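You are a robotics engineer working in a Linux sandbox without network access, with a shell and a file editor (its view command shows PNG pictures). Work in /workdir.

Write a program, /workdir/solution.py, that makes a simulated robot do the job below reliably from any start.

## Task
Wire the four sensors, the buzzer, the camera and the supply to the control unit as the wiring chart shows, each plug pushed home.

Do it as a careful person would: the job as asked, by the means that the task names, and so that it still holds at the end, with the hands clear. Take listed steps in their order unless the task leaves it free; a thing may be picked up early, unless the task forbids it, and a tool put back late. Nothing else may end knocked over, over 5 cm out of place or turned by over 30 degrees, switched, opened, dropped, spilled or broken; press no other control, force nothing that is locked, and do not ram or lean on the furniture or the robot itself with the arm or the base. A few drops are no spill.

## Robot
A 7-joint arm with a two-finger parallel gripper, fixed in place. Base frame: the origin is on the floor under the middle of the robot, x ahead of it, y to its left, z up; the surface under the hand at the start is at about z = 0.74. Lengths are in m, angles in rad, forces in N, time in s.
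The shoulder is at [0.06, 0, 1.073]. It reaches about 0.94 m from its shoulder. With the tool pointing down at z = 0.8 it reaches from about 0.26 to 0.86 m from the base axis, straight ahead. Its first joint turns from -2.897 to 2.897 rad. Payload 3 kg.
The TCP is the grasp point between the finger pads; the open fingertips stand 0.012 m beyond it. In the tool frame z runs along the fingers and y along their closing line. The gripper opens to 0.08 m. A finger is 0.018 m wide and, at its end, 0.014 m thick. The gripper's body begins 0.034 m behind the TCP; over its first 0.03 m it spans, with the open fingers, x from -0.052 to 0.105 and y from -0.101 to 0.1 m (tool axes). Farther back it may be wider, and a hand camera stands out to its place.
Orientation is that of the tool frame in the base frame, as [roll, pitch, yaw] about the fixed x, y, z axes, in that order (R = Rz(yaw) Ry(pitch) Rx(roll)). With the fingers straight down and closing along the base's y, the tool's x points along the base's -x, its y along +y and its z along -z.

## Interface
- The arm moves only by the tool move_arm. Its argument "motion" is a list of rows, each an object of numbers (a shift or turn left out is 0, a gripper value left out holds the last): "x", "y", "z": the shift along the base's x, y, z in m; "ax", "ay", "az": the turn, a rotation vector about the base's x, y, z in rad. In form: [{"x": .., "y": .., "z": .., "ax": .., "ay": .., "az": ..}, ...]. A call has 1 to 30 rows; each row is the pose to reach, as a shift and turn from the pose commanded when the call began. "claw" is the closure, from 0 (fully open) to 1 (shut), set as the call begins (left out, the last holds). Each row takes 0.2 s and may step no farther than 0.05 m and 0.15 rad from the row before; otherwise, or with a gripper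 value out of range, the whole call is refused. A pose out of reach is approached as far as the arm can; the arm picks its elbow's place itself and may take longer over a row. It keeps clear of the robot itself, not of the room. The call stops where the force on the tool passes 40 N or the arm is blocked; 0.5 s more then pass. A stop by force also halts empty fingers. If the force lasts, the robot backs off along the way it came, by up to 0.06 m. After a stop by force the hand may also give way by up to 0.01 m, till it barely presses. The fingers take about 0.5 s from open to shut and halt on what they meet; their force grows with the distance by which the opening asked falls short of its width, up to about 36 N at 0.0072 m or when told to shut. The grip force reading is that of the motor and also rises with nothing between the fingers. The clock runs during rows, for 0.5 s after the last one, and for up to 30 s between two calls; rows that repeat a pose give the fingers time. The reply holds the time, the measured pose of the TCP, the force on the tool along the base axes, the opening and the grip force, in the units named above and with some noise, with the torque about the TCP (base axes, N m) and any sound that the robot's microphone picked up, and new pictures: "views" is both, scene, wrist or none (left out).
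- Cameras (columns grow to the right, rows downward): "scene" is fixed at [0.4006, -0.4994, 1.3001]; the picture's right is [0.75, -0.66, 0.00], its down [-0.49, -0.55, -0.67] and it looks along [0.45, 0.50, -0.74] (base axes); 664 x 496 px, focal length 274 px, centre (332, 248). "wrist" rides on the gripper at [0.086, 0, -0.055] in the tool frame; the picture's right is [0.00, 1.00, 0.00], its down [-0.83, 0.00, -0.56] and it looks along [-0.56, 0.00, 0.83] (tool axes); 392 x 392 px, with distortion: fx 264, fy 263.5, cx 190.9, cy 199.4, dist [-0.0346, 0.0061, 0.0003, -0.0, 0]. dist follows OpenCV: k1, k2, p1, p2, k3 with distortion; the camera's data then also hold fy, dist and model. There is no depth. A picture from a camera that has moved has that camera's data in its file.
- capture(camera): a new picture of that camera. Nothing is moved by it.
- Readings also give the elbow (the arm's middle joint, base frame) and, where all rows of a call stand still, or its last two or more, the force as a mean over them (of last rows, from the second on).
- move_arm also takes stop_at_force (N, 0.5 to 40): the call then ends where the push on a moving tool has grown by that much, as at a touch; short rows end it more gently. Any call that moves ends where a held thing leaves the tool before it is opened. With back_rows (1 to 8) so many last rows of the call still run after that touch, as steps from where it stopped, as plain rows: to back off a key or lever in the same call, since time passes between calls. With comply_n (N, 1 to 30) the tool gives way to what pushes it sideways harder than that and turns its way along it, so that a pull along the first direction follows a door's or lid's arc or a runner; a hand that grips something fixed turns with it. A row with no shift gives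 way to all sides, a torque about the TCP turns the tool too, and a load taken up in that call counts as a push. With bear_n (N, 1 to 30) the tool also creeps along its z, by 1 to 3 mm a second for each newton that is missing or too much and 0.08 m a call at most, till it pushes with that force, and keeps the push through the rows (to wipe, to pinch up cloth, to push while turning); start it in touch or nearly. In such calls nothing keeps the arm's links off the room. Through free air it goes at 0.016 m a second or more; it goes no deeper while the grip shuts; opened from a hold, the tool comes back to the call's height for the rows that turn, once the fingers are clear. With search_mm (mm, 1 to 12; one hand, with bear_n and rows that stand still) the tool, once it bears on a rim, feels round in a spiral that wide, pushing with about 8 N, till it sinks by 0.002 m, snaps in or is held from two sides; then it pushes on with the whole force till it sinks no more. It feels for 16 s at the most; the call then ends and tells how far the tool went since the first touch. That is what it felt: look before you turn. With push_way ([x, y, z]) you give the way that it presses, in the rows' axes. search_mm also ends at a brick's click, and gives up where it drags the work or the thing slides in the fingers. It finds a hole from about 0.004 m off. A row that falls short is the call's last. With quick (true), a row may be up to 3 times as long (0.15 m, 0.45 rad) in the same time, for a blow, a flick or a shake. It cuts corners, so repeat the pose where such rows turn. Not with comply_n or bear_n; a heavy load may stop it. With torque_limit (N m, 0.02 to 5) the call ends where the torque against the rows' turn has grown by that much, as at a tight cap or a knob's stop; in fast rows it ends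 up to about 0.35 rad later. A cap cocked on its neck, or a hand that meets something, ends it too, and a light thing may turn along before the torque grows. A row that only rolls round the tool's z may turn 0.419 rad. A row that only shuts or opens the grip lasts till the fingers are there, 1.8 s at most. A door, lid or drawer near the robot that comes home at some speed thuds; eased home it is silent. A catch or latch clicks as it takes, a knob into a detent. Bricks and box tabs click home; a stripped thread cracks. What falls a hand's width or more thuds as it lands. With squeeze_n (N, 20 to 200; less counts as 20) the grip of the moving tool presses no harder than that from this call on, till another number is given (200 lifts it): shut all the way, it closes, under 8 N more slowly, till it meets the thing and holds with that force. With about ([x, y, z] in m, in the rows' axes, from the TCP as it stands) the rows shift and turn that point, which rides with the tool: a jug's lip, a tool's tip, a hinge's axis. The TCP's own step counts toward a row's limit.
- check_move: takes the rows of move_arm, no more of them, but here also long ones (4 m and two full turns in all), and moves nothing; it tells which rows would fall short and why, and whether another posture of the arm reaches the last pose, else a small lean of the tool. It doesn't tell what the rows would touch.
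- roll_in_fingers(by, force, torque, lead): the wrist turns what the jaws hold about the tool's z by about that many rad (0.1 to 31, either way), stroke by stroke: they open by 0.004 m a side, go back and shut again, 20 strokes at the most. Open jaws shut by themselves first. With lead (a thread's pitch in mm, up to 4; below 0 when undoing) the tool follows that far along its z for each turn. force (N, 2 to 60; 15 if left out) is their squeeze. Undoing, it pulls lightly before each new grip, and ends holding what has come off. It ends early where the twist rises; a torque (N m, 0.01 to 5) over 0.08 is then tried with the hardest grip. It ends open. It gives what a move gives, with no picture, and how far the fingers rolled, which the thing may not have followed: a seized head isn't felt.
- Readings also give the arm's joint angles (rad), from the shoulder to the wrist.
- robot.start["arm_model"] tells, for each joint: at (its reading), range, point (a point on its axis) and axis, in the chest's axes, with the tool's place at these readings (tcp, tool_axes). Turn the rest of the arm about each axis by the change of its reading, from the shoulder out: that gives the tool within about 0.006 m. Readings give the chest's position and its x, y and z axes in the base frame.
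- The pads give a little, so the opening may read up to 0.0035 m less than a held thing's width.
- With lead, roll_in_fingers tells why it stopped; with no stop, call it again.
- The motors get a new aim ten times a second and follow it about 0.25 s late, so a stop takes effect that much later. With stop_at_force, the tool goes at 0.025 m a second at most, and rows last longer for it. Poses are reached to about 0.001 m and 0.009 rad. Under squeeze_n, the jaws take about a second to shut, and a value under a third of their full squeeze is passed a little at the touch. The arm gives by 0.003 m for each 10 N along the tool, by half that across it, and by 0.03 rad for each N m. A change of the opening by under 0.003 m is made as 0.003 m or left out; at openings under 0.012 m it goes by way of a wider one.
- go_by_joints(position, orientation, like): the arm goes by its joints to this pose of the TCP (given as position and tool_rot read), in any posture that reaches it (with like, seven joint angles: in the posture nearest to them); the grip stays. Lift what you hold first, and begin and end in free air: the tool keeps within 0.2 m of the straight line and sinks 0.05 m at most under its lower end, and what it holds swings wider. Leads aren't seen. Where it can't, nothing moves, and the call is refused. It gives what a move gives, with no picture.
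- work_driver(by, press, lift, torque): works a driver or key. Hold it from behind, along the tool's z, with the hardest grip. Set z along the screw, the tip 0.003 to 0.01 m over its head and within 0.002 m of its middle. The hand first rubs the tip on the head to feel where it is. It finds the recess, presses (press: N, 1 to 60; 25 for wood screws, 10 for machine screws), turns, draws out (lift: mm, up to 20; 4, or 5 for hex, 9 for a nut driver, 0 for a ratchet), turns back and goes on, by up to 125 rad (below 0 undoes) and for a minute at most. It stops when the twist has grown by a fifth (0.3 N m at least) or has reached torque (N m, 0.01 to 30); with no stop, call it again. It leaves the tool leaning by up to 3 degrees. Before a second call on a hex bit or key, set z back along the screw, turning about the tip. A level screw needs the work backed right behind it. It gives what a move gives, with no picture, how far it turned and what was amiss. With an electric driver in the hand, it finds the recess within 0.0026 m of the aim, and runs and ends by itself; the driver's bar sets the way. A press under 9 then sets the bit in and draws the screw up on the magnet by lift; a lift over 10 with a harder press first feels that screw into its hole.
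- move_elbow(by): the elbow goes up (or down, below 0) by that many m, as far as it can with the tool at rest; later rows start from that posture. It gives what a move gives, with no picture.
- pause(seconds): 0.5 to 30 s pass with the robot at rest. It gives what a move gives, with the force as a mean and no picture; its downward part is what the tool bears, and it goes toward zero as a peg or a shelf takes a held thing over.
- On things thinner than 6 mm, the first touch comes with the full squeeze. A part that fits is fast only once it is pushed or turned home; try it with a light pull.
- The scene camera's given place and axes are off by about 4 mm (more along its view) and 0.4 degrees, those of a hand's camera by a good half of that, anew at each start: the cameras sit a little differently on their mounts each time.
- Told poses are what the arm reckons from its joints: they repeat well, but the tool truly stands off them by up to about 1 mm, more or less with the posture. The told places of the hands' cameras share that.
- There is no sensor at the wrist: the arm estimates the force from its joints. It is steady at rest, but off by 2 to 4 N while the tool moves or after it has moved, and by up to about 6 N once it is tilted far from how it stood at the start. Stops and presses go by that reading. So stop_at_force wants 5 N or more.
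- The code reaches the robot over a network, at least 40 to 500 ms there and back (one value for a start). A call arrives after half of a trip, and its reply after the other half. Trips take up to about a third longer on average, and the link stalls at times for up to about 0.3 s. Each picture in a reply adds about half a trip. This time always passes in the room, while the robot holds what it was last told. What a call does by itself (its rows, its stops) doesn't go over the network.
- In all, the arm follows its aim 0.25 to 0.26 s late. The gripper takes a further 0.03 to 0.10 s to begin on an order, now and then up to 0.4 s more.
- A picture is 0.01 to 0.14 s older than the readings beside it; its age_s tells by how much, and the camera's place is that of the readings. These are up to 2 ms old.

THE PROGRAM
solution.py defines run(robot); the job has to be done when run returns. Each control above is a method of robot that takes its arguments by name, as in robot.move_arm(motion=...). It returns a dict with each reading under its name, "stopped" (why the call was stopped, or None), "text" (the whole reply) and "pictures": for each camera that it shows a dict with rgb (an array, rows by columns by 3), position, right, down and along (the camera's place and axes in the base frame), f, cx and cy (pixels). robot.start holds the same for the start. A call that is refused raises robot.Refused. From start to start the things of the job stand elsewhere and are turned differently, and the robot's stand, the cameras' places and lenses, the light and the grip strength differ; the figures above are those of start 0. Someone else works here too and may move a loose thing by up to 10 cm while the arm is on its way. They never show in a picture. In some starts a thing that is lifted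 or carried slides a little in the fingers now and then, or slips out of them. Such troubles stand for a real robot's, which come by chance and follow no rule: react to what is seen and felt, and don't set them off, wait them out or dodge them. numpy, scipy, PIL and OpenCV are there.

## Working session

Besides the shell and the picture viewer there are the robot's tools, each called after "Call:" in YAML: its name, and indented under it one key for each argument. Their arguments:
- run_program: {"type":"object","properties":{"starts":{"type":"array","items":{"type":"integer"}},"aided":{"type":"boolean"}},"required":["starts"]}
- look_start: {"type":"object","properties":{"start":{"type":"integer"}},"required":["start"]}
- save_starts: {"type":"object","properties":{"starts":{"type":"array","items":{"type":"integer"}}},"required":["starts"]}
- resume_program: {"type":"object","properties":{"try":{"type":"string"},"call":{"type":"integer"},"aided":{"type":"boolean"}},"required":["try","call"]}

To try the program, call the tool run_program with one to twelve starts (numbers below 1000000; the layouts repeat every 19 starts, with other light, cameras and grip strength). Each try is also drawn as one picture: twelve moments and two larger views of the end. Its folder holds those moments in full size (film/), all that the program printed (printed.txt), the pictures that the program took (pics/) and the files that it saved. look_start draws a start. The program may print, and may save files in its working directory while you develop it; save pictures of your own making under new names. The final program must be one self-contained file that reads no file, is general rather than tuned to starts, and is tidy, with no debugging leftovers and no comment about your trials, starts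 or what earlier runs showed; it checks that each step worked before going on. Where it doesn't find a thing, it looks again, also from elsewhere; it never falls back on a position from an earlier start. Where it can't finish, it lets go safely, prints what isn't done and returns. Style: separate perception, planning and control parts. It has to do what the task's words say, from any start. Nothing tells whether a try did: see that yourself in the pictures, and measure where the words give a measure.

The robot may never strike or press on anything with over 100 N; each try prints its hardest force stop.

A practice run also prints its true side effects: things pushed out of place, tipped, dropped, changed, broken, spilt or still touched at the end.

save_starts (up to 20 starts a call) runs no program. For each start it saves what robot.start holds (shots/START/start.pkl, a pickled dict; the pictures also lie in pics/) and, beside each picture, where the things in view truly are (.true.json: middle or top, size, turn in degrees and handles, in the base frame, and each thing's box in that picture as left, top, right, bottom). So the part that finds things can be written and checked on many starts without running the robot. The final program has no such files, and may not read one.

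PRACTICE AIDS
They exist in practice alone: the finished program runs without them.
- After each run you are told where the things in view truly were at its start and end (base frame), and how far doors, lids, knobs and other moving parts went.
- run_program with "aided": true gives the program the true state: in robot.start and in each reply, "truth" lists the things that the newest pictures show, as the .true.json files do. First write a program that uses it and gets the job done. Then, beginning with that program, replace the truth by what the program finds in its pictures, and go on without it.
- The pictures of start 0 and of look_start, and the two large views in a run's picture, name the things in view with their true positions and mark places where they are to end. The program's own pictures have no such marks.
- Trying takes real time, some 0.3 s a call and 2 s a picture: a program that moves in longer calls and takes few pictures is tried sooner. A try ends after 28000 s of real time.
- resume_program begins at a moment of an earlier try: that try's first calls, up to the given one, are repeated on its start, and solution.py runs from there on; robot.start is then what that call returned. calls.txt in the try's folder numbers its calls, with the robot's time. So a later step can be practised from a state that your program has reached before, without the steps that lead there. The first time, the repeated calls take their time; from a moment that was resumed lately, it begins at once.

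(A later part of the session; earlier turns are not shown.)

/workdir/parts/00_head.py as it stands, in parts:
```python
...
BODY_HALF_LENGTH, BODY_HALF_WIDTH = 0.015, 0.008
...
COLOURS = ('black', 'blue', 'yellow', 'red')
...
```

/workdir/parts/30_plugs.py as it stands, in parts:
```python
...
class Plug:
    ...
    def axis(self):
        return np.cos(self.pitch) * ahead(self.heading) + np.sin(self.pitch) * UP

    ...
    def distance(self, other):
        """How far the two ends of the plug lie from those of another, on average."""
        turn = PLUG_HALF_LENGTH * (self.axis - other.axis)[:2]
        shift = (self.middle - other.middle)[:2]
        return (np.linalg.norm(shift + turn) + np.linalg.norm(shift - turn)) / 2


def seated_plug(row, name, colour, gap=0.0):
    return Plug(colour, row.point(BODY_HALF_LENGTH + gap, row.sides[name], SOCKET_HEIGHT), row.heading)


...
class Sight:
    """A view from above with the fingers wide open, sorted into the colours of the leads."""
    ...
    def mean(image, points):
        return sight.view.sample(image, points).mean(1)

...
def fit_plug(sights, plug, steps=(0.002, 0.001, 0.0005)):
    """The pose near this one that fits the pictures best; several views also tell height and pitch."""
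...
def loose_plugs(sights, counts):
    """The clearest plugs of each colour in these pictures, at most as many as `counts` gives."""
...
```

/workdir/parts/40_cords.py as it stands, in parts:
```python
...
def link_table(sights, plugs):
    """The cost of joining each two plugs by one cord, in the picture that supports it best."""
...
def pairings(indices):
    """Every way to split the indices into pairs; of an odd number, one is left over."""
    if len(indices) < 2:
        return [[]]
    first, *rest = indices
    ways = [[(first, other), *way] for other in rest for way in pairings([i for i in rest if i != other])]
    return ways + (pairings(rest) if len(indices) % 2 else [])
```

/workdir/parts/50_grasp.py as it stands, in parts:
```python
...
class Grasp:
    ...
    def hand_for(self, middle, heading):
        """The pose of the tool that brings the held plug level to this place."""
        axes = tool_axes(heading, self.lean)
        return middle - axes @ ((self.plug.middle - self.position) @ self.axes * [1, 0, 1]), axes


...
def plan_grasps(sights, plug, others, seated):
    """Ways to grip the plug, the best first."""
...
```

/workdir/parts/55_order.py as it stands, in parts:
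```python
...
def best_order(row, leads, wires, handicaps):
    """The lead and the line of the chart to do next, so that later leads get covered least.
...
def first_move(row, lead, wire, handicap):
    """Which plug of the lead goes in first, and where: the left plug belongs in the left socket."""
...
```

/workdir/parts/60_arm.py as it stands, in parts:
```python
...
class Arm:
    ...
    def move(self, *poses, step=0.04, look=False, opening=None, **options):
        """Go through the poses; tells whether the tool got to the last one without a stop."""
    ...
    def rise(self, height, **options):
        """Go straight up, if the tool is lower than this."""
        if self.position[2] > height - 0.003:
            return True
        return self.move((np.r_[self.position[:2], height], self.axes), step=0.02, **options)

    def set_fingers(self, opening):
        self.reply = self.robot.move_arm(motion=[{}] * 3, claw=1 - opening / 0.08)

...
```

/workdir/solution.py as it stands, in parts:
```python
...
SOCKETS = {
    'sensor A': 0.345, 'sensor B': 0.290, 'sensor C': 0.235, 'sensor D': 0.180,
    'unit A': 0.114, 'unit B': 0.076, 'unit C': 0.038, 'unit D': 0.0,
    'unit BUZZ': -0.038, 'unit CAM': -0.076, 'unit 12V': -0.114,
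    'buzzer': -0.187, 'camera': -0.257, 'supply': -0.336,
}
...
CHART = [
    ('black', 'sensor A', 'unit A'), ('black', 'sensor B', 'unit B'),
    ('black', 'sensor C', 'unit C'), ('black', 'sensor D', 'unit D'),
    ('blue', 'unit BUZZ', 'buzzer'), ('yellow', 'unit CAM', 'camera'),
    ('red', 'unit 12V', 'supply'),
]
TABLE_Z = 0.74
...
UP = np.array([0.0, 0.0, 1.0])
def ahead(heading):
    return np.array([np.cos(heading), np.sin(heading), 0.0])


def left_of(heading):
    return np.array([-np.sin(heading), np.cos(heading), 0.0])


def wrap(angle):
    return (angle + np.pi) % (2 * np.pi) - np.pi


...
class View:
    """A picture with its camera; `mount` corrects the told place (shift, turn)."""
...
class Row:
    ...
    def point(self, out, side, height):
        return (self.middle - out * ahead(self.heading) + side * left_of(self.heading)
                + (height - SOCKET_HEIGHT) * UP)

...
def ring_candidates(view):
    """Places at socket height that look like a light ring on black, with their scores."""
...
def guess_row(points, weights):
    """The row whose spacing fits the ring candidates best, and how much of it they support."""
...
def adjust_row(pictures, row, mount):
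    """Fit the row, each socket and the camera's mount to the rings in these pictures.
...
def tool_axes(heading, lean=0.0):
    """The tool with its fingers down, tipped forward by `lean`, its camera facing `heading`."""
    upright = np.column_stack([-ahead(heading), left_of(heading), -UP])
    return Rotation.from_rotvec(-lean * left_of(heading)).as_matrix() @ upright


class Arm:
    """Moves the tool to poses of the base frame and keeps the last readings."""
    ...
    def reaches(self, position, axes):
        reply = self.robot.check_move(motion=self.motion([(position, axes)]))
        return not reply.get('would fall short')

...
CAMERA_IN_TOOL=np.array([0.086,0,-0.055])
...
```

```bash
cd /workdir && cut -c1-600 runs/005_start7/printed.txt | head -20; tail -30 runs/005_start7/solution.py
```

```text
[ 0.80854059 -0.06298249  0.774     ] 0.36003456411130785 9.208167215963808
True None [-0.0005  0.0005 -0.0006]
True None [-0.0005  0.0002  0.    ]
True None [-0.0008 -0.0005 -0.0001]
True None [ 0.     -0.0001 -0.0001]
True None [-0.001  -0.0005 -0.0002]
True None [-0.0006 -0.0002 -0.0002]
[ 0.8108 -0.0581  0.7738] 0.06877600618885518 [ 1.7 -0.2 -1.4 -0.3 -3.3  2.2] 14 [np.float64(-0.4), np.float64(-0.3), np.float64(-0.2), np.float64(-0.1), np.float64(0.0), np.float64(0.2), np.float64(-0.0), np.float64(-0.0), np.float64(0.2), np.float64(0.2), np.float64(0.2), np.float64(0.1), np.float64(0.0), np.float64(0.1)]
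[ 0.8108 -0.0581  0.7739] 0.06900515907258455 [ 1.7 -0.2 -1.4 -0.2 -3.4  2.2] 14 [np.float64(-0.4), np.float64(-0.3), np.float64(-0.2), np.float64(-0.1), np.float64(0.0), np.float64(0.2), np.float64(-0.0), np.float64(-0.0), np.float64(0.2), np.float64(0.2), np.float64(0.2), np.float64(0.1), np.float64(0.0), np.float64(0.1)]
every row is in reach
True None [-0.0017  0.0003  0.0001] [-0.45, 1.168, 0.061, 0.471, -0.216, 1.845, -0.436]
every row is in reach
True None [-0.0002  0.0001  0.0002] [-0.387, 0.742, 0.255, 1.241, -0.232, 1.562, -0.117]
every row is in reach
True None [-0.0002  0.0002 -0.0004] [-0.201, 0.693, 0.358, 1.349, -0.18, 1.52, 0.169]
every row is in reach
True None [-0.0005 -0.0004  0.0001] [0.056, 0.833, 0.393, 1.124, -0.148, 1.592, 0.405]
sensor A 0 every row is in reach
sensor A 8 every row is in reach
sensor A 12 every row is in reach
    def reaches(self, position, axes):
        reply = self.robot.check_move(motion=self.motion([(position, axes)]))
        return not reply.get('would fall short')

    def look(self):
        return View(self.robot.capture(camera='wrist')['pictures']['wrist'], self.mount)

CAMERA_IN_TOOL=np.array([0.086,0,-0.055])
def run(robot):
    arm=Arm(robot)
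    row,sup=guess_row(*ring_candidates(View(robot.start['pictures']['wrist'])))
    print(row.middle,np.degrees(row.heading),sup)
    pics=[]
    for side,yaw in [(0.27,-20),(0.2,20),(0.03,-25),(0.03,25),(-0.18,-20),(-0.26,20)]:
        p,R=row.point(0.12,side,0.17),tool_axes(row.heading+np.radians(yaw))
        ok=arm.follow([(p,R)],rest=1,look=True)
        print(ok,arm.reply['stopped'],(arm.position-p).round(4))
        pics.append(arm.reply['pictures']['wrist'])
    for k in range(2):
        row,arm.mount,seen=adjust_row(pics,row,arm.mount)
        print(row.middle.round(4),np.degrees(row.heading),(arm.mount*1000).round(1),len(seen),[round((row.sides[n]-SOCKETS[n])*1000,1) for n in SOCKETS])
    for side in [-0.28,-0.1,0.1,0.28]:
        R=tool_axes(row.heading,np.radians(-22)); p=row.point(0.165,side,0.30)-R@CAMERA_IN_TOOL
        print(robot.check_move(motion=arm.motion([(p,R)]))['text'])
        ok=arm.follow([(p,R)],rest=1,look=True)
        print(ok,arm.reply['stopped'],(arm.position-p).round(4),arm.reply['joint angles'])
    for n in ['sensor A','supply']:
      for lean in (0,8,12,16):
        print(n,lean,robot.check_move(motion=arm.motion([(row.point(0.01,row.sides[n],0.043),tool_axes(row.heading,np.radians(lean)))]))['text'][:150])
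    import pickle; pickle.dump((row.middle,row.heading,row.sides,arm.mount),open('row.pkl','wb'))
```

```bash
cd /workdir && cut -c1-500 runs/005_start7/printed.txt | tail -12; cut -c1-500 runs/005_start8/printed.txt | tail -18
```

```text
every row is in reach
True None [-0.0002  0.0002 -0.0004] [-0.201, 0.693, 0.358, 1.349, -0.18, 1.52, 0.169]
every row is in reach
True None [-0.0005 -0.0004  0.0001] [0.056, 0.833, 0.393, 1.124, -0.148, 1.592, 0.405]
sensor A 0 every row is in reach
sensor A 8 every row is in reach
sensor A 12 every row is in reach
sensor A 16 every row is in reach
supply 0 would fall short: row 1 (row 1: the arm is stretched; short by 0.078 m and 0.052 rad; no clear posture reaches the last pose from here)
supply 8 would fall short: row 1 (row 1: the arm is stretched; short by 0.026 m and 0.017 rad; no clear posture reaches the last pose from here)
supply 12 would fall short: row 1 (row 1: the arm is stretched; short by 0.005 m and 0.0 rad; no clear posture reaches the last pose from here; it does with the
supply 16 every row is in reach
[0.5107 0.5661 0.7732] 44.92430170376366 [-0.6 -0.8 -2.1  2.8 -0.4 -1.7] 14 [np.float64(-0.0), np.float64(-0.0), np.float64(-0.1), np.float64(0.0), np.float64(0.0), np.float64(0.0), np.float64(0.0), np.float64(0.1), np.float64(0.2), np.float64(0.1), np.float64(-0.0), np.float64(-0.1), np.float64(-0.1), np.float64(-0.2)]
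[0.5107 0.5661 0.7732] 44.92580840293105 [-0.8 -0.8 -2.1  2.9 -1.1 -1.5] 14 [np.float64(-0.0), np.float64(-0.1), np.float64(-0.1), np.float64(0.0), np.float64(0.0), np.float64(0.0), np.float64(0.0), np.float64(0.1), np.float64(0.2), np.float64(0.1), np.float64(0.0), np.float64(-0.1), np.float64(-0.1), np.float64(-0.2)]
every row is in reach
True None [-0.0002 -0.0003 -0.0003] [0.579, 0.644, -0.101, 1.391, -0.051, 1.477, -0.279]
every row is in reach
True None [ 0.0001  0.0001 -0.0004] [0.759, 0.548, 0.0, 1.543, -0.01, 1.435, -0.019]
every row is in reach
True None [-0.0004 -0.0004  0.0001] [0.986, 0.628, 0.077, 1.414, 0.054, 1.471, 0.26]
every row is in reach
True None [-0.0001 -0.0004 -0.0005] [1.192, 0.946, 0.148, 0.88, 0.065, 1.656, 0.513]
sensor A 0 would fall short: row 1 (row 1: the arm is stretched; short by 0.085 m and 0.14 rad; no clear posture reaches the last pose from here; it does with th
sensor A 8 every row is in reach
sensor A 12 every row is in reach
sensor A 16 every row is in reach
supply 0 every row is in reach
supply 8 every row is in reach
supply 12 every row is in reach
supply 16 every row is in reach
```

```bash
cd /workdir && cat > parts/70_eyes.py <<'E'

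# ---------------------------------------------------------------------------
# Control: looking
# ---------------------------------------------------------------------------

class Eyes:
    """Takes the hand camera to where it sees what is asked for."""

    def __init__(self, arm):
        self.arm = arm
        self.row, self.mount = None, np.zeros(6)

    def take_picture(self, poses):
        """A picture from the first of these poses that the arm reaches, with the fingers wide open."""
        self.arm.rise((self.row.table if self.row else TABLE_Z) + 0.11)
        for pose in poses:
            if self.arm.reaches(pose):
                self.arm.move(pose, look=True, opening=0.08)
                return self.arm.picture()
        return None

    def find_row(self):
        """Find the sockets roughly, then measure them and the camera's mount from six sides."""
        position, axes = self.arm.position, self.arm.axes
        picture = self.arm.picture()
        for turn in np.radians([25, -25, 50, -50, 75]):
            row, support = guess_row(*ring_candidates(View(picture)))
            if support > 1.2:
                self.row = row
                pictures = [self.take_picture([(row.point(out, side, 0.17), tool_axes(row.heading + np.radians(yaw)))
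                                               for out in (0.12, 0.16, 0.2)])
                            for side, yaw in ((0.27, -20), (0.2, 20), (0.03, -25), (0.03, 25), (-0.18, -20), (-0.26, 20))]
                for _ in range(2):
                    self.row, self.mount, seen = adjust_row([p for p in pictures if p], self.row, self.mount)
                if len(seen) >= len(SOCKETS) - 1:
                    return True
                self.row, self.mount = None, np.zeros(6)
            spin = Rotation.from_rotvec(turn * UP)
            picture = self.take_picture([(spin.apply(position), spin.as_matrix() @ axes)]) or picture
        return False

    def sights(self, choices, seated):
        """A view for each list of camera poses (place, heading, lean), from the first in reach."""
        pictures = [self.take_picture([(place - tool_axes(heading, lean) @ CAMERA_IN_TOOL, tool_axes(heading, lean))
                                       for place, heading, lean in poses]) for poses in choices]
        return [Sight(View(picture, self.mount), self.row, seated) for picture in pictures if picture]

    def overhead(self, sides, seated, out=0.17, height=0.28):
        """Views from above at these places along the row, beginning at the nearer end."""
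        sides = sorted(sides, reverse=self.row.side(self.arm.position) > np.mean(sides))
        return self.sights([[(self.row.point(out + back, side, height), self.row.heading, np.radians(lean))
                             for back, lean in ((0, -22), (0.02, -20), (0.05, -16), (0.09, -12))]
                            for side in sides], seated)

    def around(self, plug, seated):
        """Close views of a plug from its left, its right and along its axis."""
        outward = np.arctan2(plug.middle[1], plug.middle[0])
        lengthwise = plug.heading + np.pi * (abs(wrap(plug.heading - outward)) > np.pi / 2)
        choices = []
        for gaze in (lengthwise + np.pi / 2, lengthwise - np.pi / 2, lengthwise):
            heading = outward + np.clip(wrap(gaze - outward), -1.6, 1.6)
            choices.append([(np.r_[plug.middle[:2], self.row.table + 0.2] - 0.085 * ahead(gaze) - back * ahead(outward),
                             heading, np.radians(-10)) for back in (0, 0.025, 0.05, 0.08, 0.12)])
        return self.sights(choices, seated)
E
cat > parts/80_hands.py <<'E'

# ---------------------------------------------------------------------------
# Control: picking, carrying and plugging
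# ---------------------------------------------------------------------------

class Hands:
    CARRY_HEIGHT = 0.075
    STAND_OFF = 0.019           # from the seat; the pin's tip is then 9 mm clear of the socket

    def __init__(self, arm, row):
        self.arm, self.row = arm, row

    def holding(self):
        return 0.0135 < self.arm.opening < 0.017

    def let_go(self, opening=0.022):
        self.arm.set_fingers(opening)
        self.arm.rise(self.row.table + 0.11, stop_at_force=12)

    def pick(self, grasp):
        """Grip the plug where it lies; tells whether it alone is between the fingers."""
        arm, entry = self.arm, grasp.position + grasp.entry
        above = np.r_[entry[:2], self.row.table + 0.07]
        if not arm.move((above + 0.04 * UP, grasp.axes), (above, grasp.axes), opening=grasp.opening):
            return False
        if arm.move((entry, grasp.axes), (grasp.position, grasp.axes), step=0.02, stop_at_force=7):
            arm.set_fingers(0.0)
            if self.holding():
                return True
        self.let_go(grasp.opening)
        return False

    def carry(self, position, axes):
        """Lift the held plug over the others and lower it to this pose; stops if its cord snags."""
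        arm, level = self.arm, self.row.table + self.CARRY_HEIGHT
        lifted = np.r_[arm.position[:2], max(level, arm.position[2])]
        return (arm.move((lifted, arm.axes), (np.r_[position[:2], level], axes), (position, axes), stop_at_force=9)
                and self.holding())

    def put_down(self, grasp, place, heading):
        position, axes = grasp.hand_for(np.r_[place[:2], self.row.table + BODY_HALF_WIDTH + 0.001], heading)
        if not self.carry(position, axes):
            self.arm.move((np.r_[self.arm.position[:2], position[2]], self.arm.axes), stop_at_force=6)
        self.let_go()

    def push_home(self, seat):
        """Push the held plug in until it sinks no more; tells whether it snapped into its seat."""
        arm, way = self.arm, ahead(self.row.heading)
        arm.reply = arm.robot.move_arm(motion=[{}] * 2, bear_n=30, search_mm=5, push_way=way.tolist())
        miss = seat - arm.position
        return 'snap' in (arm.reply.get('heard') or '') and self.holding() and abs(miss @ way) < 0.007

    def plug_in(self, grasp, name):
        """Take the held plug to the socket and push it home; else it is laid down in front of it."""
        seat, axes = grasp.hand_for(seated_plug(self.row, name, grasp.plug.colour).middle, self.row.heading)
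        ready = seat - self.STAND_OFF * ahead(self.row.heading)
        if self.carry(ready, axes):
            self.arm.move((ready, axes))
            if self.push_home(seat):
                self.let_go()
                return True
            self.arm.move((ready, axes), step=0.005)
        if self.holding():
            self.put_down(grasp, self.row.point(0.11, self.row.side(self.arm.position), 0), self.row.heading)
        else:
            self.let_go()
        return False
E
cat > parts/90_job.py <<'E'

# ---------------------------------------------------------------------------
# The job
# ---------------------------------------------------------------------------

class Wiring:
    """Keeps what has been plugged in, and works through the chart."""

    def __init__(self, arm, eyes):
        self.arm, self.eyes, self.row = arm, eyes, eyes.row
        self.hands = Hands(arm, self.row)
        self.seated = {}
        self.bystanders = []

    def open_sockets(self):
        return [(colour, name) for colour, *names in CHART for name in names if name not in self.seated]

    def look_over_table(self):
        seated = list(self.seated.values())
        sights = self.eyes.overhead([-0.27, -0.09, 0.09, 0.27], seated)
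        counts = {colour: sum(c == colour for c, _ in self.open_sockets()) for colour in COLOURS}
        return sights, loose_plugs(sights, counts)

    def black_links(self, plugs):
        sides = [self.row.side(plug.middle) for plug in plugs]
        stations = {min((-0.24, -0.08, 0.08, 0.24), key=lambda station: abs(station - side)) for side in sides}
        sights = self.eyes.overhead(list(stations), [], out=0.25, height=0.36)
        return link_table(sights, plugs)

    def next_step(self):
        sights, loose = self.look_over_table()
        seated = list(self.seated.values())
        black = [plug for plug in loose if plug.colour == 'black']
        for colour, *names in CHART:
            done = [name for name in names if name in self.seated]
            if len(done) == 1:
                name = names[names[0] in self.seated]
                plugs = [plug for plug in loose if plug.colour == colour]
                if len(plugs) > 1:
                    costs = self.black_links([self.seated[done[0]], *black])
                    stayed = [min([plug.distance(other) for other in self.bystanders]) < 0.008 for plug in black]
                    total = [costs[0, k] + 10 * stayed[k - 1]
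                             + min(sum(costs[pair] for pair in way)
                                   for way in pairings([i for i in range(1, len(costs)) if i != k]))
                             for k in range(1, len(costs))]
                    self.note('partner', total=total, stayed=stayed, costs=costs)
                    plugs = [black[int(np.argmin(total))]]
                return (plugs[0], name, loose) if plugs else None
        leads = [[plug for plug in loose if plug.colour == colour] for colour in COLOURS[1:]]
        if len(black) > 2:
            costs = self.black_links(black)
            self.note('pairs', costs=costs)
            way = min(pairings(list(range(len(black)))), key=lambda way: sum(costs[pair] for pair in way))
            leads += [[black[i], black[j]] for i, j in way]
        else:
            leads.append(black)
        leads = [lead for lead in leads if len(lead) == 2]
        if not leads:
            return None

        @functools.lru_cache(None)
        def handicap(plug):
            views = sorted(sights, key=lambda sight: abs(self.row.side(sight.view.place) - self.row.side(plug.middle)))
            others = [other for other in loose if other is not plug]
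            return min(plan_grasps(views[:2], plug, others, seated)[0].cost / 3, 2)

        wires = [wire for wire in CHART if wire[1] not in self.seated]
        lead, wire = best_order(self.row, leads, wires, [sum(map(handicap, lead)) for lead in leads])
        plug, name, partner = first_move(self.row, lead, wire, handicap)
        self.bystanders = [other for other in black if other not in lead]
        return plug, name, loose

    def wire(self, plug, name, loose):
        seated = list(self.seated.values())
        sights = self.eyes.around(plug, seated)
        close = fit_plug(sights, plug)
        self.note('close', plug=close, before=plug)
        if close.score < 0.45:
            return
        goal = seated_plug(self.row, name, plug.colour)
        grasps = plan_grasps(sights, close, [other for other in loose if other is not plug], seated)
        reached = functools.lru_cache(None)(
            lambda lean: self.arm.reaches((goal.middle + 0.01 * UP, tool_axes(self.row.heading, lean))))
        for grasp in grasps[:60]:
            if reached(grasp.lean) and self.arm.reaches((grasp.position, grasp.axes)):
                self.note('grasp', grasp=grasp)
                if self.hands.pick(grasp) and self.hands.plug_in(grasp, name):
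                    self.seated[name] = goal
                return

    def note(self, *args, **values):
        pass

    def work(self):
        for _ in range(22):
            if not self.open_sockets():
                break
            step = self.next_step()
            self.note('step', step=step)
            if step:
                self.wire(*step)
        self.look_over_table()


def run(robot):
    arm = Arm(robot)
    eyes = Eyes(arm)
    if not eyes.find_row():
        print('Not done: the sockets were not found.')
        return
    job = Wiring(arm, eyes)
    job.work()
    print('Not done:', job.open_sockets())
E
cat > dev/trace.py <<'E'

# ---- development only: logging ----
import pickle as _pk, time as _tm
_LOG=open('log.txt','w'); _EV=[]; _ST={'call':0,'truth':None,'row':None,'pic':0}
np.set_printoptions(precision=1,suppress=True,linewidth=200)
def _log(*a): print(*a,file=_LOG,flush=True)
def _rs(p):
    r=_ST['row']; return '(%.0f,%.0f,%.1f)'%(1000*r.out(p),1000*r.side(p),1000*(p[2]-r.table)) if r else str(p)
def _tp():
    return [Plug(t['name'].split()[0],np.array(t['centre']),np.radians(t['yaw']+90),np.radians(90-t['tilt'])) for t in (_ST['truth'] or []) if 'plug' in t['name']]
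def _ps(p):
    s='%s%s h%.0f p%.0f s%.2f'%(p.colour,_rs(p.middle),np.degrees(wrap(p.heading-_ST['row'].heading)),np.degrees(p.pitch),p.score)
    T=[(np.linalg.norm(t.middle-p.middle),k,t) for k,t in enumerate(_tp()) if t.colour==p.colour]
    if T:
        d,k,t=min(T,key=lambda x:x[0]); e=(p.middle-t.middle)*1000
        s+=' [T%d e%.1f,%.1f,%.1f dh%.0f tp%.0f]'%(k,e@ahead(t.heading),e@left_of(t.heading),e[2],np.degrees(wrap(p.heading-t.heading)),np.degrees(t.pitch)) if d<0.015 else ' [T?]'
    return s
class _Robot:
    def __init__(s,r): s.r=r; s.start=r.start; s.Refused=r.Refused; _ST['truth']=r.start.get('truth')
    def __getattr__(s,n):
        f=getattr(s.r,n)
        def g(**k):
            r=f(**k); _ST['call']+=1
            if n=='check_move':
                if r.get('would fall short'): _log('   unreachable')
                return r
            if r.get('pictures') and r.get('truth'): _ST['truth']=r['truth']
            if n=='move_arm':
                quiet='views' in k and not r.get('stopped') and not r.get('heard')
                if not quiet: _log('  #%d t%.0f'%(_ST['call'],r['t']),len(k['motion']),{a:(round(b,2) if isinstance(b,float) else b) for a,b in k.items() if a not in('motion','push_way','views')},_rs(np.array(r['position'])),'w%.1f'%(1000*r['gripper_width']),'F',r['wrist_force'],r.get('heard') or '',r.get('the tool went since the first touch') or '',(r.get('stopped') or '')[:110])
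            return r
        return g
def _dump(x):
    if isinstance(x,Plug): return dict(plug=(x.colour,x.middle,x.heading,x.pitch,x.score))
    return x
_sights=Eyes.sights
def _sights2(s,choices,seated):
    _ST['row']=s.row
    S=_sights(s,choices,seated)
    _EV.append(dict(call=_ST['call'],kind=_sys._getframe(1).f_code.co_name,pics=[x.view.picture for x in S],seated=[_dump(p) for p in seated],truth=_ST['truth'],row=(s.row.middle,s.row.heading,s.row.sides,s.mount),notes=[]))
    _log(' ev',len(_EV)-1,_EV[-1]['kind'],'#%d'%_ST['call'],len(S))
    return S
import sys as _sys
Eyes.sights=_sights2
def _note(s,tag,**v):
    if tag=='step':
        if v['step'] is None: _log('STEP none'); return
        _log('STEP',v['step'][1],_ps(v['step'][0]))
        _log('    loose:','; '.join(_ps(p) for p in v['step'][2]))
    elif tag=='close': _log(' close',_ps(v['plug']))
    elif tag=='grasp':
        g=v['grasp']; _log(' grasp cost %.2f off %.1f rise %.1f open %.0f lean %.0f roll %.0f entry'%(g.cost,1000*(g.position-g.plug.middle)@g.plug.axis,1000*(g.position-g.plug.middle)[2],1000*g.opening,np.degrees(g.lean),np.degrees(np.arcsin(g.axes[2,1]))),g.entry*1000)
    else: _log(' ',tag,{a:(_ps(b) if isinstance(b,Plug) else np.round(b,1).tolist() if isinstance(b,(list,np.ndarray)) else b) for a,b in v.items()})
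    if _EV: _EV[-1]['notes'].append((tag,{a:_dump(b.plug if isinstance(b,Grasp) else b) for a,b in v.items() if a!='step'}))
Wiring.note=_note
_run=run
def run(robot):
    t0=_tm.time()
    try: _run(_Robot(robot))
    finally:
        _pk.dump(_EV,open('events.pkl','wb')); _log('real time',round(_tm.time()-t0),'cpu',round(_tm.process_time()))
E
cat > dev/build.sh <<'E'
cd /workdir; if [ "$1" = final ]; then cat parts/*.py > solution.py; else cat parts/*.py dev/trace.py > solution.py; fi; python3 -m py_compile solution.py && wc -l solution.py
E
sh dev/build.sh
```

```text
1080 solution.py
```

Call:
run_program:
  starts: [0,2,6]
  aided: true

```text
start 0: the program crashed; ended at 113 s after 61 calls; force stops 0; side effects: none; picture: runs/008_start0/film.png
truly, at the start (base frame, m): black lead middle [0.422, 0.221, 0.743]; black plug middle [0.538, 0.25, 0.748], turned -88.0 degrees; black plug middle [0.54, 0.2, 0.748], turned -88.0 degrees; black lead middle [0.457, 0.141, 0.743]; black plug middle [0.576, 0.144, 0.748], turned -101.0 degrees; black plug middle [0.567, 0.095, 0.748], turned -101.0 degrees; black lead middle [0.516, -0.063, 0.745]; black plug middle [0.632, -0.064, 0.748], turned -102.0 degrees; black plug middle [0.629, -0.101, 0.748], turned -95.0 degrees; black lead middle [0.512, -0.265, 0.743]; black plug middle [0.619, -0.238, 0.748], turned -73.0 degrees; black plug middle [0.634, -0.285, 0.748], turned -73.0 degrees; blue lead middle [0.429, -0.31, 0.743]; blue plug middle [0.546, -0.333, 0.748], turned -113.0 degrees; blue plug middle [0.526, -0.379, 0.748], turned -113.0 degrees; yellow lead middle [0.527, -0.019, 0.743]
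truly, at the end (base frame, m): black lead middle [0.422, 0.221, 0.743]; black plug middle [0.538, 0.25, 0.748], turned -88.0 degrees; black plug middle [0.54, 0.2, 0.748], turned -88.0 degrees; black lead middle [0.552, 0.046, 0.752]; black plug middle [0.596, 0.155, 0.748], turned -49.0 degrees; black plug middle [0.695, 0.054, 0.774], turned -90.0 degrees; black lead middle [0.516, -0.063, 0.745]; black plug middle [0.632, -0.064, 0.748], turned -102.0 degrees; black plug middle [0.629, -0.101, 0.748], turned -95.0 degrees; black lead middle [0.512, -0.265, 0.743]; black plug middle [0.619, -0.238, 0.748], turned -73.0 degrees; black plug middle [0.634, -0.285, 0.748], turned -73.0 degrees; blue lead middle [0.429, -0.31, 0.743]; blue plug middle [0.546, -0.333, 0.748], turned -113.0 degrees; blue plug middle [0.526, -0.379, 0.748], turned -113.0 degrees; yellow lead middle [0.527, -0.019, 0.743]
Traceback (most recent call last):
  File "solution.py", line 1078, in run
    try: _run(_Robot(robot))
         ~~~~^^^^^^^^^^^^^^^
  File "solution.py", line 1018, in run
    job.work()
    ~~~~~~~~^^
  File "solution.py", line 1004, in work
    step = self.next_step()
  File "solution.py", line 952, in next_step
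    self.note('partner', total=total, stayed=stayed, costs=costs)
    ~~~~~~~~~^^^^^^^^^^^^^^^^^^^^^^^^^^^^^^^^^^^^^^^^^^^^^^^^^^^^
  File "solution.py", line 1072, in _note
    else: _log(' ',tag,{a:(_ps(b) if isinstance(b,Plug) else np.round(b,1).tolist() if isinstance(b,(list,np.ndarray)) else b) for a,b in v.items()})
                                                             ~~~~~~~~^^^^^
numpy._core._exceptions._UFuncOutputCastingError: Cannot cast ufunc 'multiply' output from dtype('float64') to dtype('bool') with casting rule 'same_kind'

start 2: the program crashed; ended at 133 s after 59 calls; force stops 0; side effects: none; picture: runs/008_start2/film.png
truly, at the start (base frame, m): black lead middle [0.018, 0.634, 0.744]; black plug middle [0.111, 0.713, 0.748], turned -63.0 degrees; black plug middle [0.137, 0.65, 0.748], turned -68.0 degrees; black lead middle [0.136, 0.643, 0.743]; black plug middle [0.204, 0.743, 0.748], turned -49.0 degrees; black plug middle [0.237, 0.705, 0.748], turned -49.0 degrees; black lead middle [0.301, 0.389, 0.743]; black plug middle [0.355, 0.495, 0.748], turned -39.0 degrees; black plug middle [0.394, 0.464, 0.748], turned -39.0 degrees; black lead middle [0.448, 0.234, 0.743]; black plug middle [0.482, 0.348, 0.748], turned -28.0 degrees; black plug middle [0.526, 0.324, 0.748], turned -28.0 degrees; blue lead middle [0.549, 0.214, 0.743]; blue plug middle [0.6, 0.321, 0.748], turned -38.0 degrees; blue plug middle [0.64, 0.291, 0.748], turned -38.0 degrees; yellow lead middle [0.197, 0.566, 0.743]
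truly, at the end (base frame, m): black lead middle [0.018, 0.634, 0.744]; black plug middle [0.111, 0.713, 0.748], turned -63.0 degrees; black plug middle [0.137, 0.65, 0.748], turned -68.0 degrees; black lead middle [0.136, 0.643, 0.743]; black plug middle [0.204, 0.743, 0.748], turned -49.0 degrees; black plug middle [0.237, 0.705, 0.748], turned -49.0 degrees; black lead middle [0.252, 0.538, 0.751]; black plug middle [0.3, 0.682, 0.774], turned -45.0 degrees; black plug middle [0.395, 0.471, 0.748], turned -98.0 degrees; black lead middle [0.448, 0.234, 0.743]; black plug middle [0.482, 0.348, 0.748], turned -28.0 degrees; black plug middle [0.526, 0.324, 0.748], turned -28.0 degrees; blue lead middle [0.549, 0.214, 0.743]; blue plug middle [0.6, 0.321, 0.748], turned -38.0 degrees; blue plug middle [0.64, 0.291, 0.748], turned -38.0 degrees; yellow lead middle [0.197, 0.566, 0.743]
Traceback (most recent call last):
  File "solution.py", line 1078, in run
    try: _run(_Robot(robot))
         ~~~~^^^^^^^^^^^^^^^
  File "solution.py", line 1018, in run
    job.work()
    ~~~~~~~~^^
  File "solution.py", line 1004, in work
    step = self.next_step()
  File "solution.py", line 952, in next_step
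    self.note('partner', total=total, stayed=stayed, costs=costs)
    ~~~~~~~~~^^^^^^^^^^^^^^^^^^^^^^^^^^^^^^^^^^^^^^^^^^^^^^^^^^^^
  File "solution.py", line 1072, in _note
    else: _log(' ',tag,{a:(_ps(b) if isinstance(b,Plug) else np.round(b,1).tolist() if isinstance(b,(list,np.ndarray)) else b) for a,b in v.items()})
                                                             ~~~~~~~~^^^^^
numpy._core._exceptions._UFuncOutputCastingError: Cannot cast ufunc 'multiply' output from dtype('float64') to dtype('bool') with casting rule 'same_kind'

start 6: the program crashed; ended at 111 s after 61 calls; force stops 0; side effects: none; picture: runs/008_start6/film.png
truly, at the start (base frame, m): black lead middle [0.492, 0.24, 0.743]; black plug middle [0.61, 0.251, 0.748], turned -97.0 degrees; black plug middle [0.604, 0.201, 0.748], turned -97.0 degrees; black lead middle [0.484, 0.157, 0.743]; black plug middle [0.603, 0.152, 0.748], turned -104.0 degrees; black plug middle [0.591, 0.104, 0.748], turned -104.0 degrees; black lead middle [0.491, -0.041, 0.749]; black plug middle [0.61, -0.03, 0.748], turned -100.0 degrees; black plug middle [0.601, -0.079, 0.748], turned -100.0 degrees; black lead middle [0.397, -0.239, 0.744]; black plug middle [0.516, -0.235, 0.748], turned -101.0 degrees; black plug middle [0.507, -0.284, 0.748], turned -100.0 degrees; blue lead middle [0.41, -0.349, 0.743]; blue plug middle [0.529, -0.339, 0.748], turned -97.0 degrees; blue plug middle [0.523, -0.389, 0.748], turned -97.0 degrees; yellow lead middle [0.412, -0.017, 0.743]
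truly, at the end (base frame, m): black lead middle [0.492, 0.24, 0.743]; black plug middle [0.61, 0.251, 0.748], turned -97.0 degrees; black plug middle [0.604, 0.201, 0.748], turned -97.0 degrees; black lead middle [0.512, 0.081, 0.752]; black plug middle [0.606, 0.151, 0.748], turned -79.0 degrees; black plug middle [0.644, 0.054, 0.773], turned -90.0 degrees; black lead middle [0.491, -0.041, 0.749]; black plug middle [0.61, -0.03, 0.748], turned -100.0 degrees; black plug middle [0.601, -0.079, 0.748], turned -100.0 degrees; black lead middle [0.397, -0.239, 0.744]; black plug middle [0.516, -0.235, 0.748], turned -101.0 degrees; black plug middle [0.507, -0.284, 0.748], turned -100.0 degrees; blue lead middle [0.41, -0.349, 0.743]; blue plug middle [0.529, -0.339, 0.748], turned -97.0 degrees; blue plug middle [0.523, -0.389, 0.748], turned -97.0 degrees; yellow lead middle [0.412, -0.017, 0.743]
Traceback (most recent call last):
  File "solution.py", line 1078, in run
    try: _run(_Robot(robot))
         ~~~~^^^^^^^^^^^^^^^
  File "solution.py", line 1018, in run
    job.work()
    ~~~~~~~~^^
  File "solution.py", line 1004, in work
    step = self.next_step()
  File "solution.py", line 952, in next_step
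    self.note('partner', total=total, stayed=stayed, costs=costs)
    ~~~~~~~~~^^^^^^^^^^^^^^^^^^^^^^^^^^^^^^^^^^^^^^^^^^^^^^^^^^^^
  File "solution.py", line 1072, in _note
    else: _log(' ',tag,{a:(_ps(b) if isinstance(b,Plug) else np.round(b,1).tolist() if isinstance(b,(list,np.ndarray)) else b) for a,b in v.items()})
                                                             ~~~~~~~~^^^^^
numpy._core._exceptions._UFuncOutputCastingError: Cannot cast ufunc 'multiply' output from dtype('float64') to dtype('bool') with casting rule 'same_kind'
```

```bash
cd /workdir && python3 - <<'E'
p='dev/trace.py'; s=open(p).read()
s=s.replace("np.round(b,1).tolist()","np.round(np.array(b,float),1).tolist()")
s=s.replace("    finally:\n","    except Exception:\n        import traceback; _log(traceback.format_exc()); print('CRASH',traceback.format_exc()[-300:])\n    finally:\n")
open(p,'w').write(s)
E
sh dev/build.sh; cat runs/008_start0/log.txt
```

```text
1082 solution.py
 ev 0 overhead #20 4
 ev 1 overhead #28 4
  pairs {'costs': [[30.0, 30.0, 2.2, 30.0, 30.0, 30.0, 30.0, 30.0], [30.0, 30.0, 30.0, 30.0, 1.9, 30.0, 14.0, 30.0], [2.2, 30.0, 30.0, 30.0, 30.0, 30.0, 30.0, 30.0], [30.0, 30.0, 30.0, 30.0, 30.0, 30.0, 30.0, 2.6], [30.0, 1.9, 30.0, 30.0, 30.0, 6.2, 30.0, 30.0], [30.0, 30.0, 30.0, 30.0, 6.2, 30.0, 1.9, 30.0], [30.0, 14.0, 30.0, 30.0, 30.0, 1.9, 30.0, 30.0], [30.0, 30.0, 30.0, 2.6, 30.0, 30.0, 30.0, 30.0]]}
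STEP unit A black(143,154,8.0) h-9 p0 s0.79 [T3 e-1.0,0.1,0.3 dh2 tp0]
    loose: black(76,-225,8.5) h16 p-3 s0.83 [T7 e-0.8,1.0,0.8 dh-1 tp0]; black(172,310,8.0) h3 p0 s0.83 [T0 e-0.4,1.3,0.3 dh1 tp0]; black(91,-178,9.0) h17 p-4 s0.82 [T6 e-0.6,1.7,1.3 dh-0 tp0]; black(80,-41,8.5) h-7 p-2 s0.80 [T5 e-0.0,0.5,0.8 dh-2 tp0]; black(170,260,8.5) h2 p1 s0.79 [T1 e-1.1,1.1,0.8 dh-0 tp0]; black(143,154,8.0) h-9 p0 s0.79 [T3 e-1.0,0.1,0.3 dh2 tp0]; black(133,204,9.0) h-10 p-4 s0.78 [T2 e-0.1,0.7,1.3 dh1 tp0]; black(77,-4,9.0) h-11 p-4 s0.77 [T4 e-0.5,0.9,1.3 dh1 tp1]; blue(183,-319,8.0) h-23 p0 s0.95 [T9 e-0.7,0.8,0.3 dh-0 tp0]; blue(164,-273,8.0) h-23 p0 s0.95 [T8 e-1.2,0.6,0.3 dh-0 tp0]; yellow(63,51,8.5) h15 p-2 s0.86; yellow(77,98,8.0) h18 p0 s0.83; red(77,-129,8.0) h6 p-5 s0.89; red(83,-78,8.0) h5 p-3 s0.87
  #32 t55 22 {'claw': 0.0} (121,162,130.7) w80.1 F [-2.4, 0.0, 0.1]   
 ev 2 around #35 3
 close black(143,155,8.0) h-11 p0 s0.82 [T3 e-1.1,0.5,0.3 dh-0 tp0]
 grasp cost 0.02 off -6.0 rise 9.5 open 26 lean 12 roll -0 entry [0. 0. 0.]
  #38 t61 7 {'claw': 0.68} (148,156,70.1) w26.3 F [0.3, -1.2, 2.4]   
  #39 t64 5 {'stop_at_force': 7} (149,156,17.7) w26.3 F [0.2, -1.0, 0.9]   
  #40 t66 3 {'claw': 1.0} (149,156,17.4) w15.1 F [1.2, -0.2, 2.5]   
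  #41 t75 7 {'stop_at_force': 9} (41,114,43.2) w15.1 F [-1.8, 0.6, 1.4]   
  #42 t76 2 {} (39,114,43.3) w15.1 F [-0.3, 0.3, 0.8]   
  #43 t80 2 {'bear_n': 30, 'search_mm': 5} (22,113,44.0) w15.1 F [-4.4, -0.2, 4.7] snap [0.0077, -0.0007, 0.0008] stopped in row 2: it sank and bears again, or is held from two sides; the commanded pose is now the measured o
  #44 t81 3 {'claw': 0.73} (22,113,43.1) w22.1 F [-1.3, -0.4, 1.1]   
  #45 t85 5 {'stop_at_force': 12} (21,113,109.9) w22.1 F [-1.2, -0.2, -0.7]   
 ev 3 overhead #53 4
 ev 4 overhead #61 4
real time 145 cpu 34
```

Call:
run_program:
  starts: [0,2,6]
  aided: true

```text
start 0: the program ran to its end; ended at 1165 s after 620 calls; force stops 0; side effects: none; picture: runs/009_start0/film.png
truly, at the start (base frame, m): black lead middle [0.422, 0.221, 0.743]; black plug middle [0.538, 0.25, 0.748], turned -88.0 degrees; black plug middle [0.54, 0.2, 0.748], turned -88.0 degrees; black lead middle [0.457, 0.141, 0.743]; black plug middle [0.576, 0.144, 0.748], turned -101.0 degrees; black plug middle [0.567, 0.095, 0.748], turned -101.0 degrees; black lead middle [0.516, -0.063, 0.745]; black plug middle [0.632, -0.064, 0.748], turned -102.0 degrees; black plug middle [0.629, -0.101, 0.748], turned -95.0 degrees; black lead middle [0.512, -0.265, 0.743]; black plug middle [0.619, -0.238, 0.748], turned -73.0 degrees; black plug middle [0.634, -0.285, 0.748], turned -73.0 degrees; blue lead middle [0.429, -0.31, 0.743]; blue plug middle [0.546, -0.333, 0.748], turned -113.0 degrees; blue plug middle [0.526, -0.379, 0.748], turned -113.0 degrees; yellow lead middle [0.527, -0.019, 0.743]
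truly, at the end (base frame, m): black lead middle [0.422, 0.221, 0.743]; black plug middle [0.538, 0.25, 0.748], turned -88.0 degrees; black plug middle [0.54, 0.2, 0.748], turned -88.0 degrees; black lead middle [0.592, 0.169, 0.763]; black plug middle [0.695, 0.285, 0.774], turned -90.0 degrees; black plug middle [0.695, 0.054, 0.774], turned -90.0 degrees; black lead middle [0.516, -0.063, 0.745]; black plug middle [0.632, -0.064, 0.748], turned -102.0 degrees; black plug middle [0.629, -0.101, 0.748], turned -95.0 degrees; black lead middle [0.569, -0.095, 0.764]; black plug middle [0.629, -0.212, 0.749], turned -56.0 degrees; black plug middle [0.695, -0.022, 0.774], turned -89.0 degrees; blue lead middle [0.429, -0.31, 0.743]; blue plug middle [0.546, -0.333, 0.748], turned -113.0 degrees; blue plug middle [0.526, -0.379, 0.748], turned -113.0 degrees; yellow lead middle [0.527, -0.019, 0.743]
Not done: [('black', 'sensor B'), ('black', 'unit B'), ('black', 'sensor C'), ('black', 'sensor D'), ('black', 'unit D'), ('blue', 'unit BUZZ'), ('blue', 'buzzer'), ('yellow', 'unit CAM'), ('yellow', 'camera'), ('red', 'unit 12V'), ('red', 'supply')]

start 2: the program ran to its end; ended at 1484 s after 590 calls; force stops 4, the hardest at 62 N; side effects: none; picture: runs/009_start2/film.png
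truly, at the start (base frame, m): black lead middle [0.018, 0.634, 0.744]; black plug middle [0.111, 0.713, 0.748], turned -63.0 degrees; black plug middle [0.137, 0.65, 0.748], turned -68.0 degrees; black lead middle [0.136, 0.643, 0.743]; black plug middle [0.204, 0.743, 0.748], turned -49.0 degrees; black plug middle [0.237, 0.705, 0.748], turned -49.0 degrees; black lead middle [0.301, 0.389, 0.743]; black plug middle [0.355, 0.495, 0.748], turned -39.0 degrees; black plug middle [0.394, 0.464, 0.748], turned -39.0 degrees; black lead middle [0.448, 0.234, 0.743]; black plug middle [0.482, 0.348, 0.748], turned -28.0 degrees; black plug middle [0.526, 0.324, 0.748], turned -28.0 degrees; blue lead middle [0.549, 0.214, 0.743]; blue plug middle [0.6, 0.321, 0.748], turned -38.0 degrees; blue plug middle [0.64, 0.291, 0.748], turned -38.0 degrees; yellow lead middle [0.197, 0.566, 0.743]
truly, at the end (base frame, m): black lead middle [0.193, 0.646, 0.758]; black plug middle [0.183, 0.799, 0.775], turned -45.0 degrees; black plug middle [0.347, 0.635, 0.775], turned -45.0 degrees; black lead middle [0.256, 0.602, 0.757]; black plug middle [0.223, 0.76, 0.774], turned -44.0 degrees; black plug middle [0.374, 0.608, 0.774], turned -43.0 degrees; black lead middle [0.342, 0.55, 0.783]; black plug middle [0.295, 0.571, 0.759], turned 163.0 degrees; black plug middle [0.427, 0.555, 0.773], turned -47.0 degrees; black lead middle [0.332, 0.591, 0.776]; black plug middle [0.262, 0.72, 0.774], turned -42.0 degrees; black plug middle [0.401, 0.581, 0.774], turned -43.0 degrees; blue lead middle [0.51, 0.414, 0.786]; blue plug middle [0.454, 0.527, 0.774], turned -44.0 degrees; blue plug middle [0.56, 0.423, 0.774], turned -45.0 degrees; yellow lead middle [0.472, 0.447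, 0.775]
Not done: []

start 6: the program ran to its end; ended at 1169 s after 597 calls; force stops 1, the hardest at 40 N; side effects: none; picture: runs/009_start6/film.png
truly, at the start (base frame, m): black lead middle [0.492, 0.24, 0.743]; black plug middle [0.61, 0.251, 0.748], turned -97.0 degrees; black plug middle [0.604, 0.201, 0.748], turned -97.0 degrees; black lead middle [0.484, 0.157, 0.743]; black plug middle [0.603, 0.152, 0.748], turned -104.0 degrees; black plug middle [0.591, 0.104, 0.748], turned -104.0 degrees; black lead middle [0.491, -0.041, 0.749]; black plug middle [0.61, -0.03, 0.748], turned -100.0 degrees; black plug middle [0.601, -0.079, 0.748], turned -100.0 degrees; black lead middle [0.397, -0.239, 0.744]; black plug middle [0.516, -0.235, 0.748], turned -101.0 degrees; black plug middle [0.507, -0.284, 0.748], turned -100.0 degrees; blue lead middle [0.41, -0.349, 0.743]; blue plug middle [0.529, -0.339, 0.748], turned -97.0 degrees; blue plug middle [0.523, -0.389, 0.748], turned -97.0 degrees; yellow lead middle [0.412, -0.017, 0.743]
truly, at the end (base frame, m): black lead middle [0.545, 0.129, 0.756]; black plug middle [0.644, 0.23, 0.775], turned -91.0 degrees; black plug middle [0.645, 0.016, 0.774], turned -91.0 degrees; black lead middle [0.544, 0.162, 0.756]; black plug middle [0.645, 0.285, 0.774], turned -89.0 degrees; black plug middle [0.644, 0.054, 0.773], turned -91.0 degrees; black lead middle [0.537, 0.073, 0.763]; black plug middle [0.644, 0.175, 0.774], turned -89.0 degrees; black plug middle [0.645, -0.022, 0.774], turned -91.0 degrees; black lead middle [0.561, 0.035, 0.768]; black plug middle [0.644, 0.12, 0.774], turned -89.0 degrees; black plug middle [0.645, -0.06, 0.774], turned -91.0 degrees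; blue lead middle [0.575, -0.146, 0.767]; blue plug middle [0.644, -0.099, 0.774], turned -88.0 degrees; blue plug middle [0.645, -0.247, 0.774], turned -91.0 degrees; yellow lead middle [0.404, 0.025, 0.743]
Not done: [('yellow', 'unit CAM'), ('yellow', 'camera')]
```

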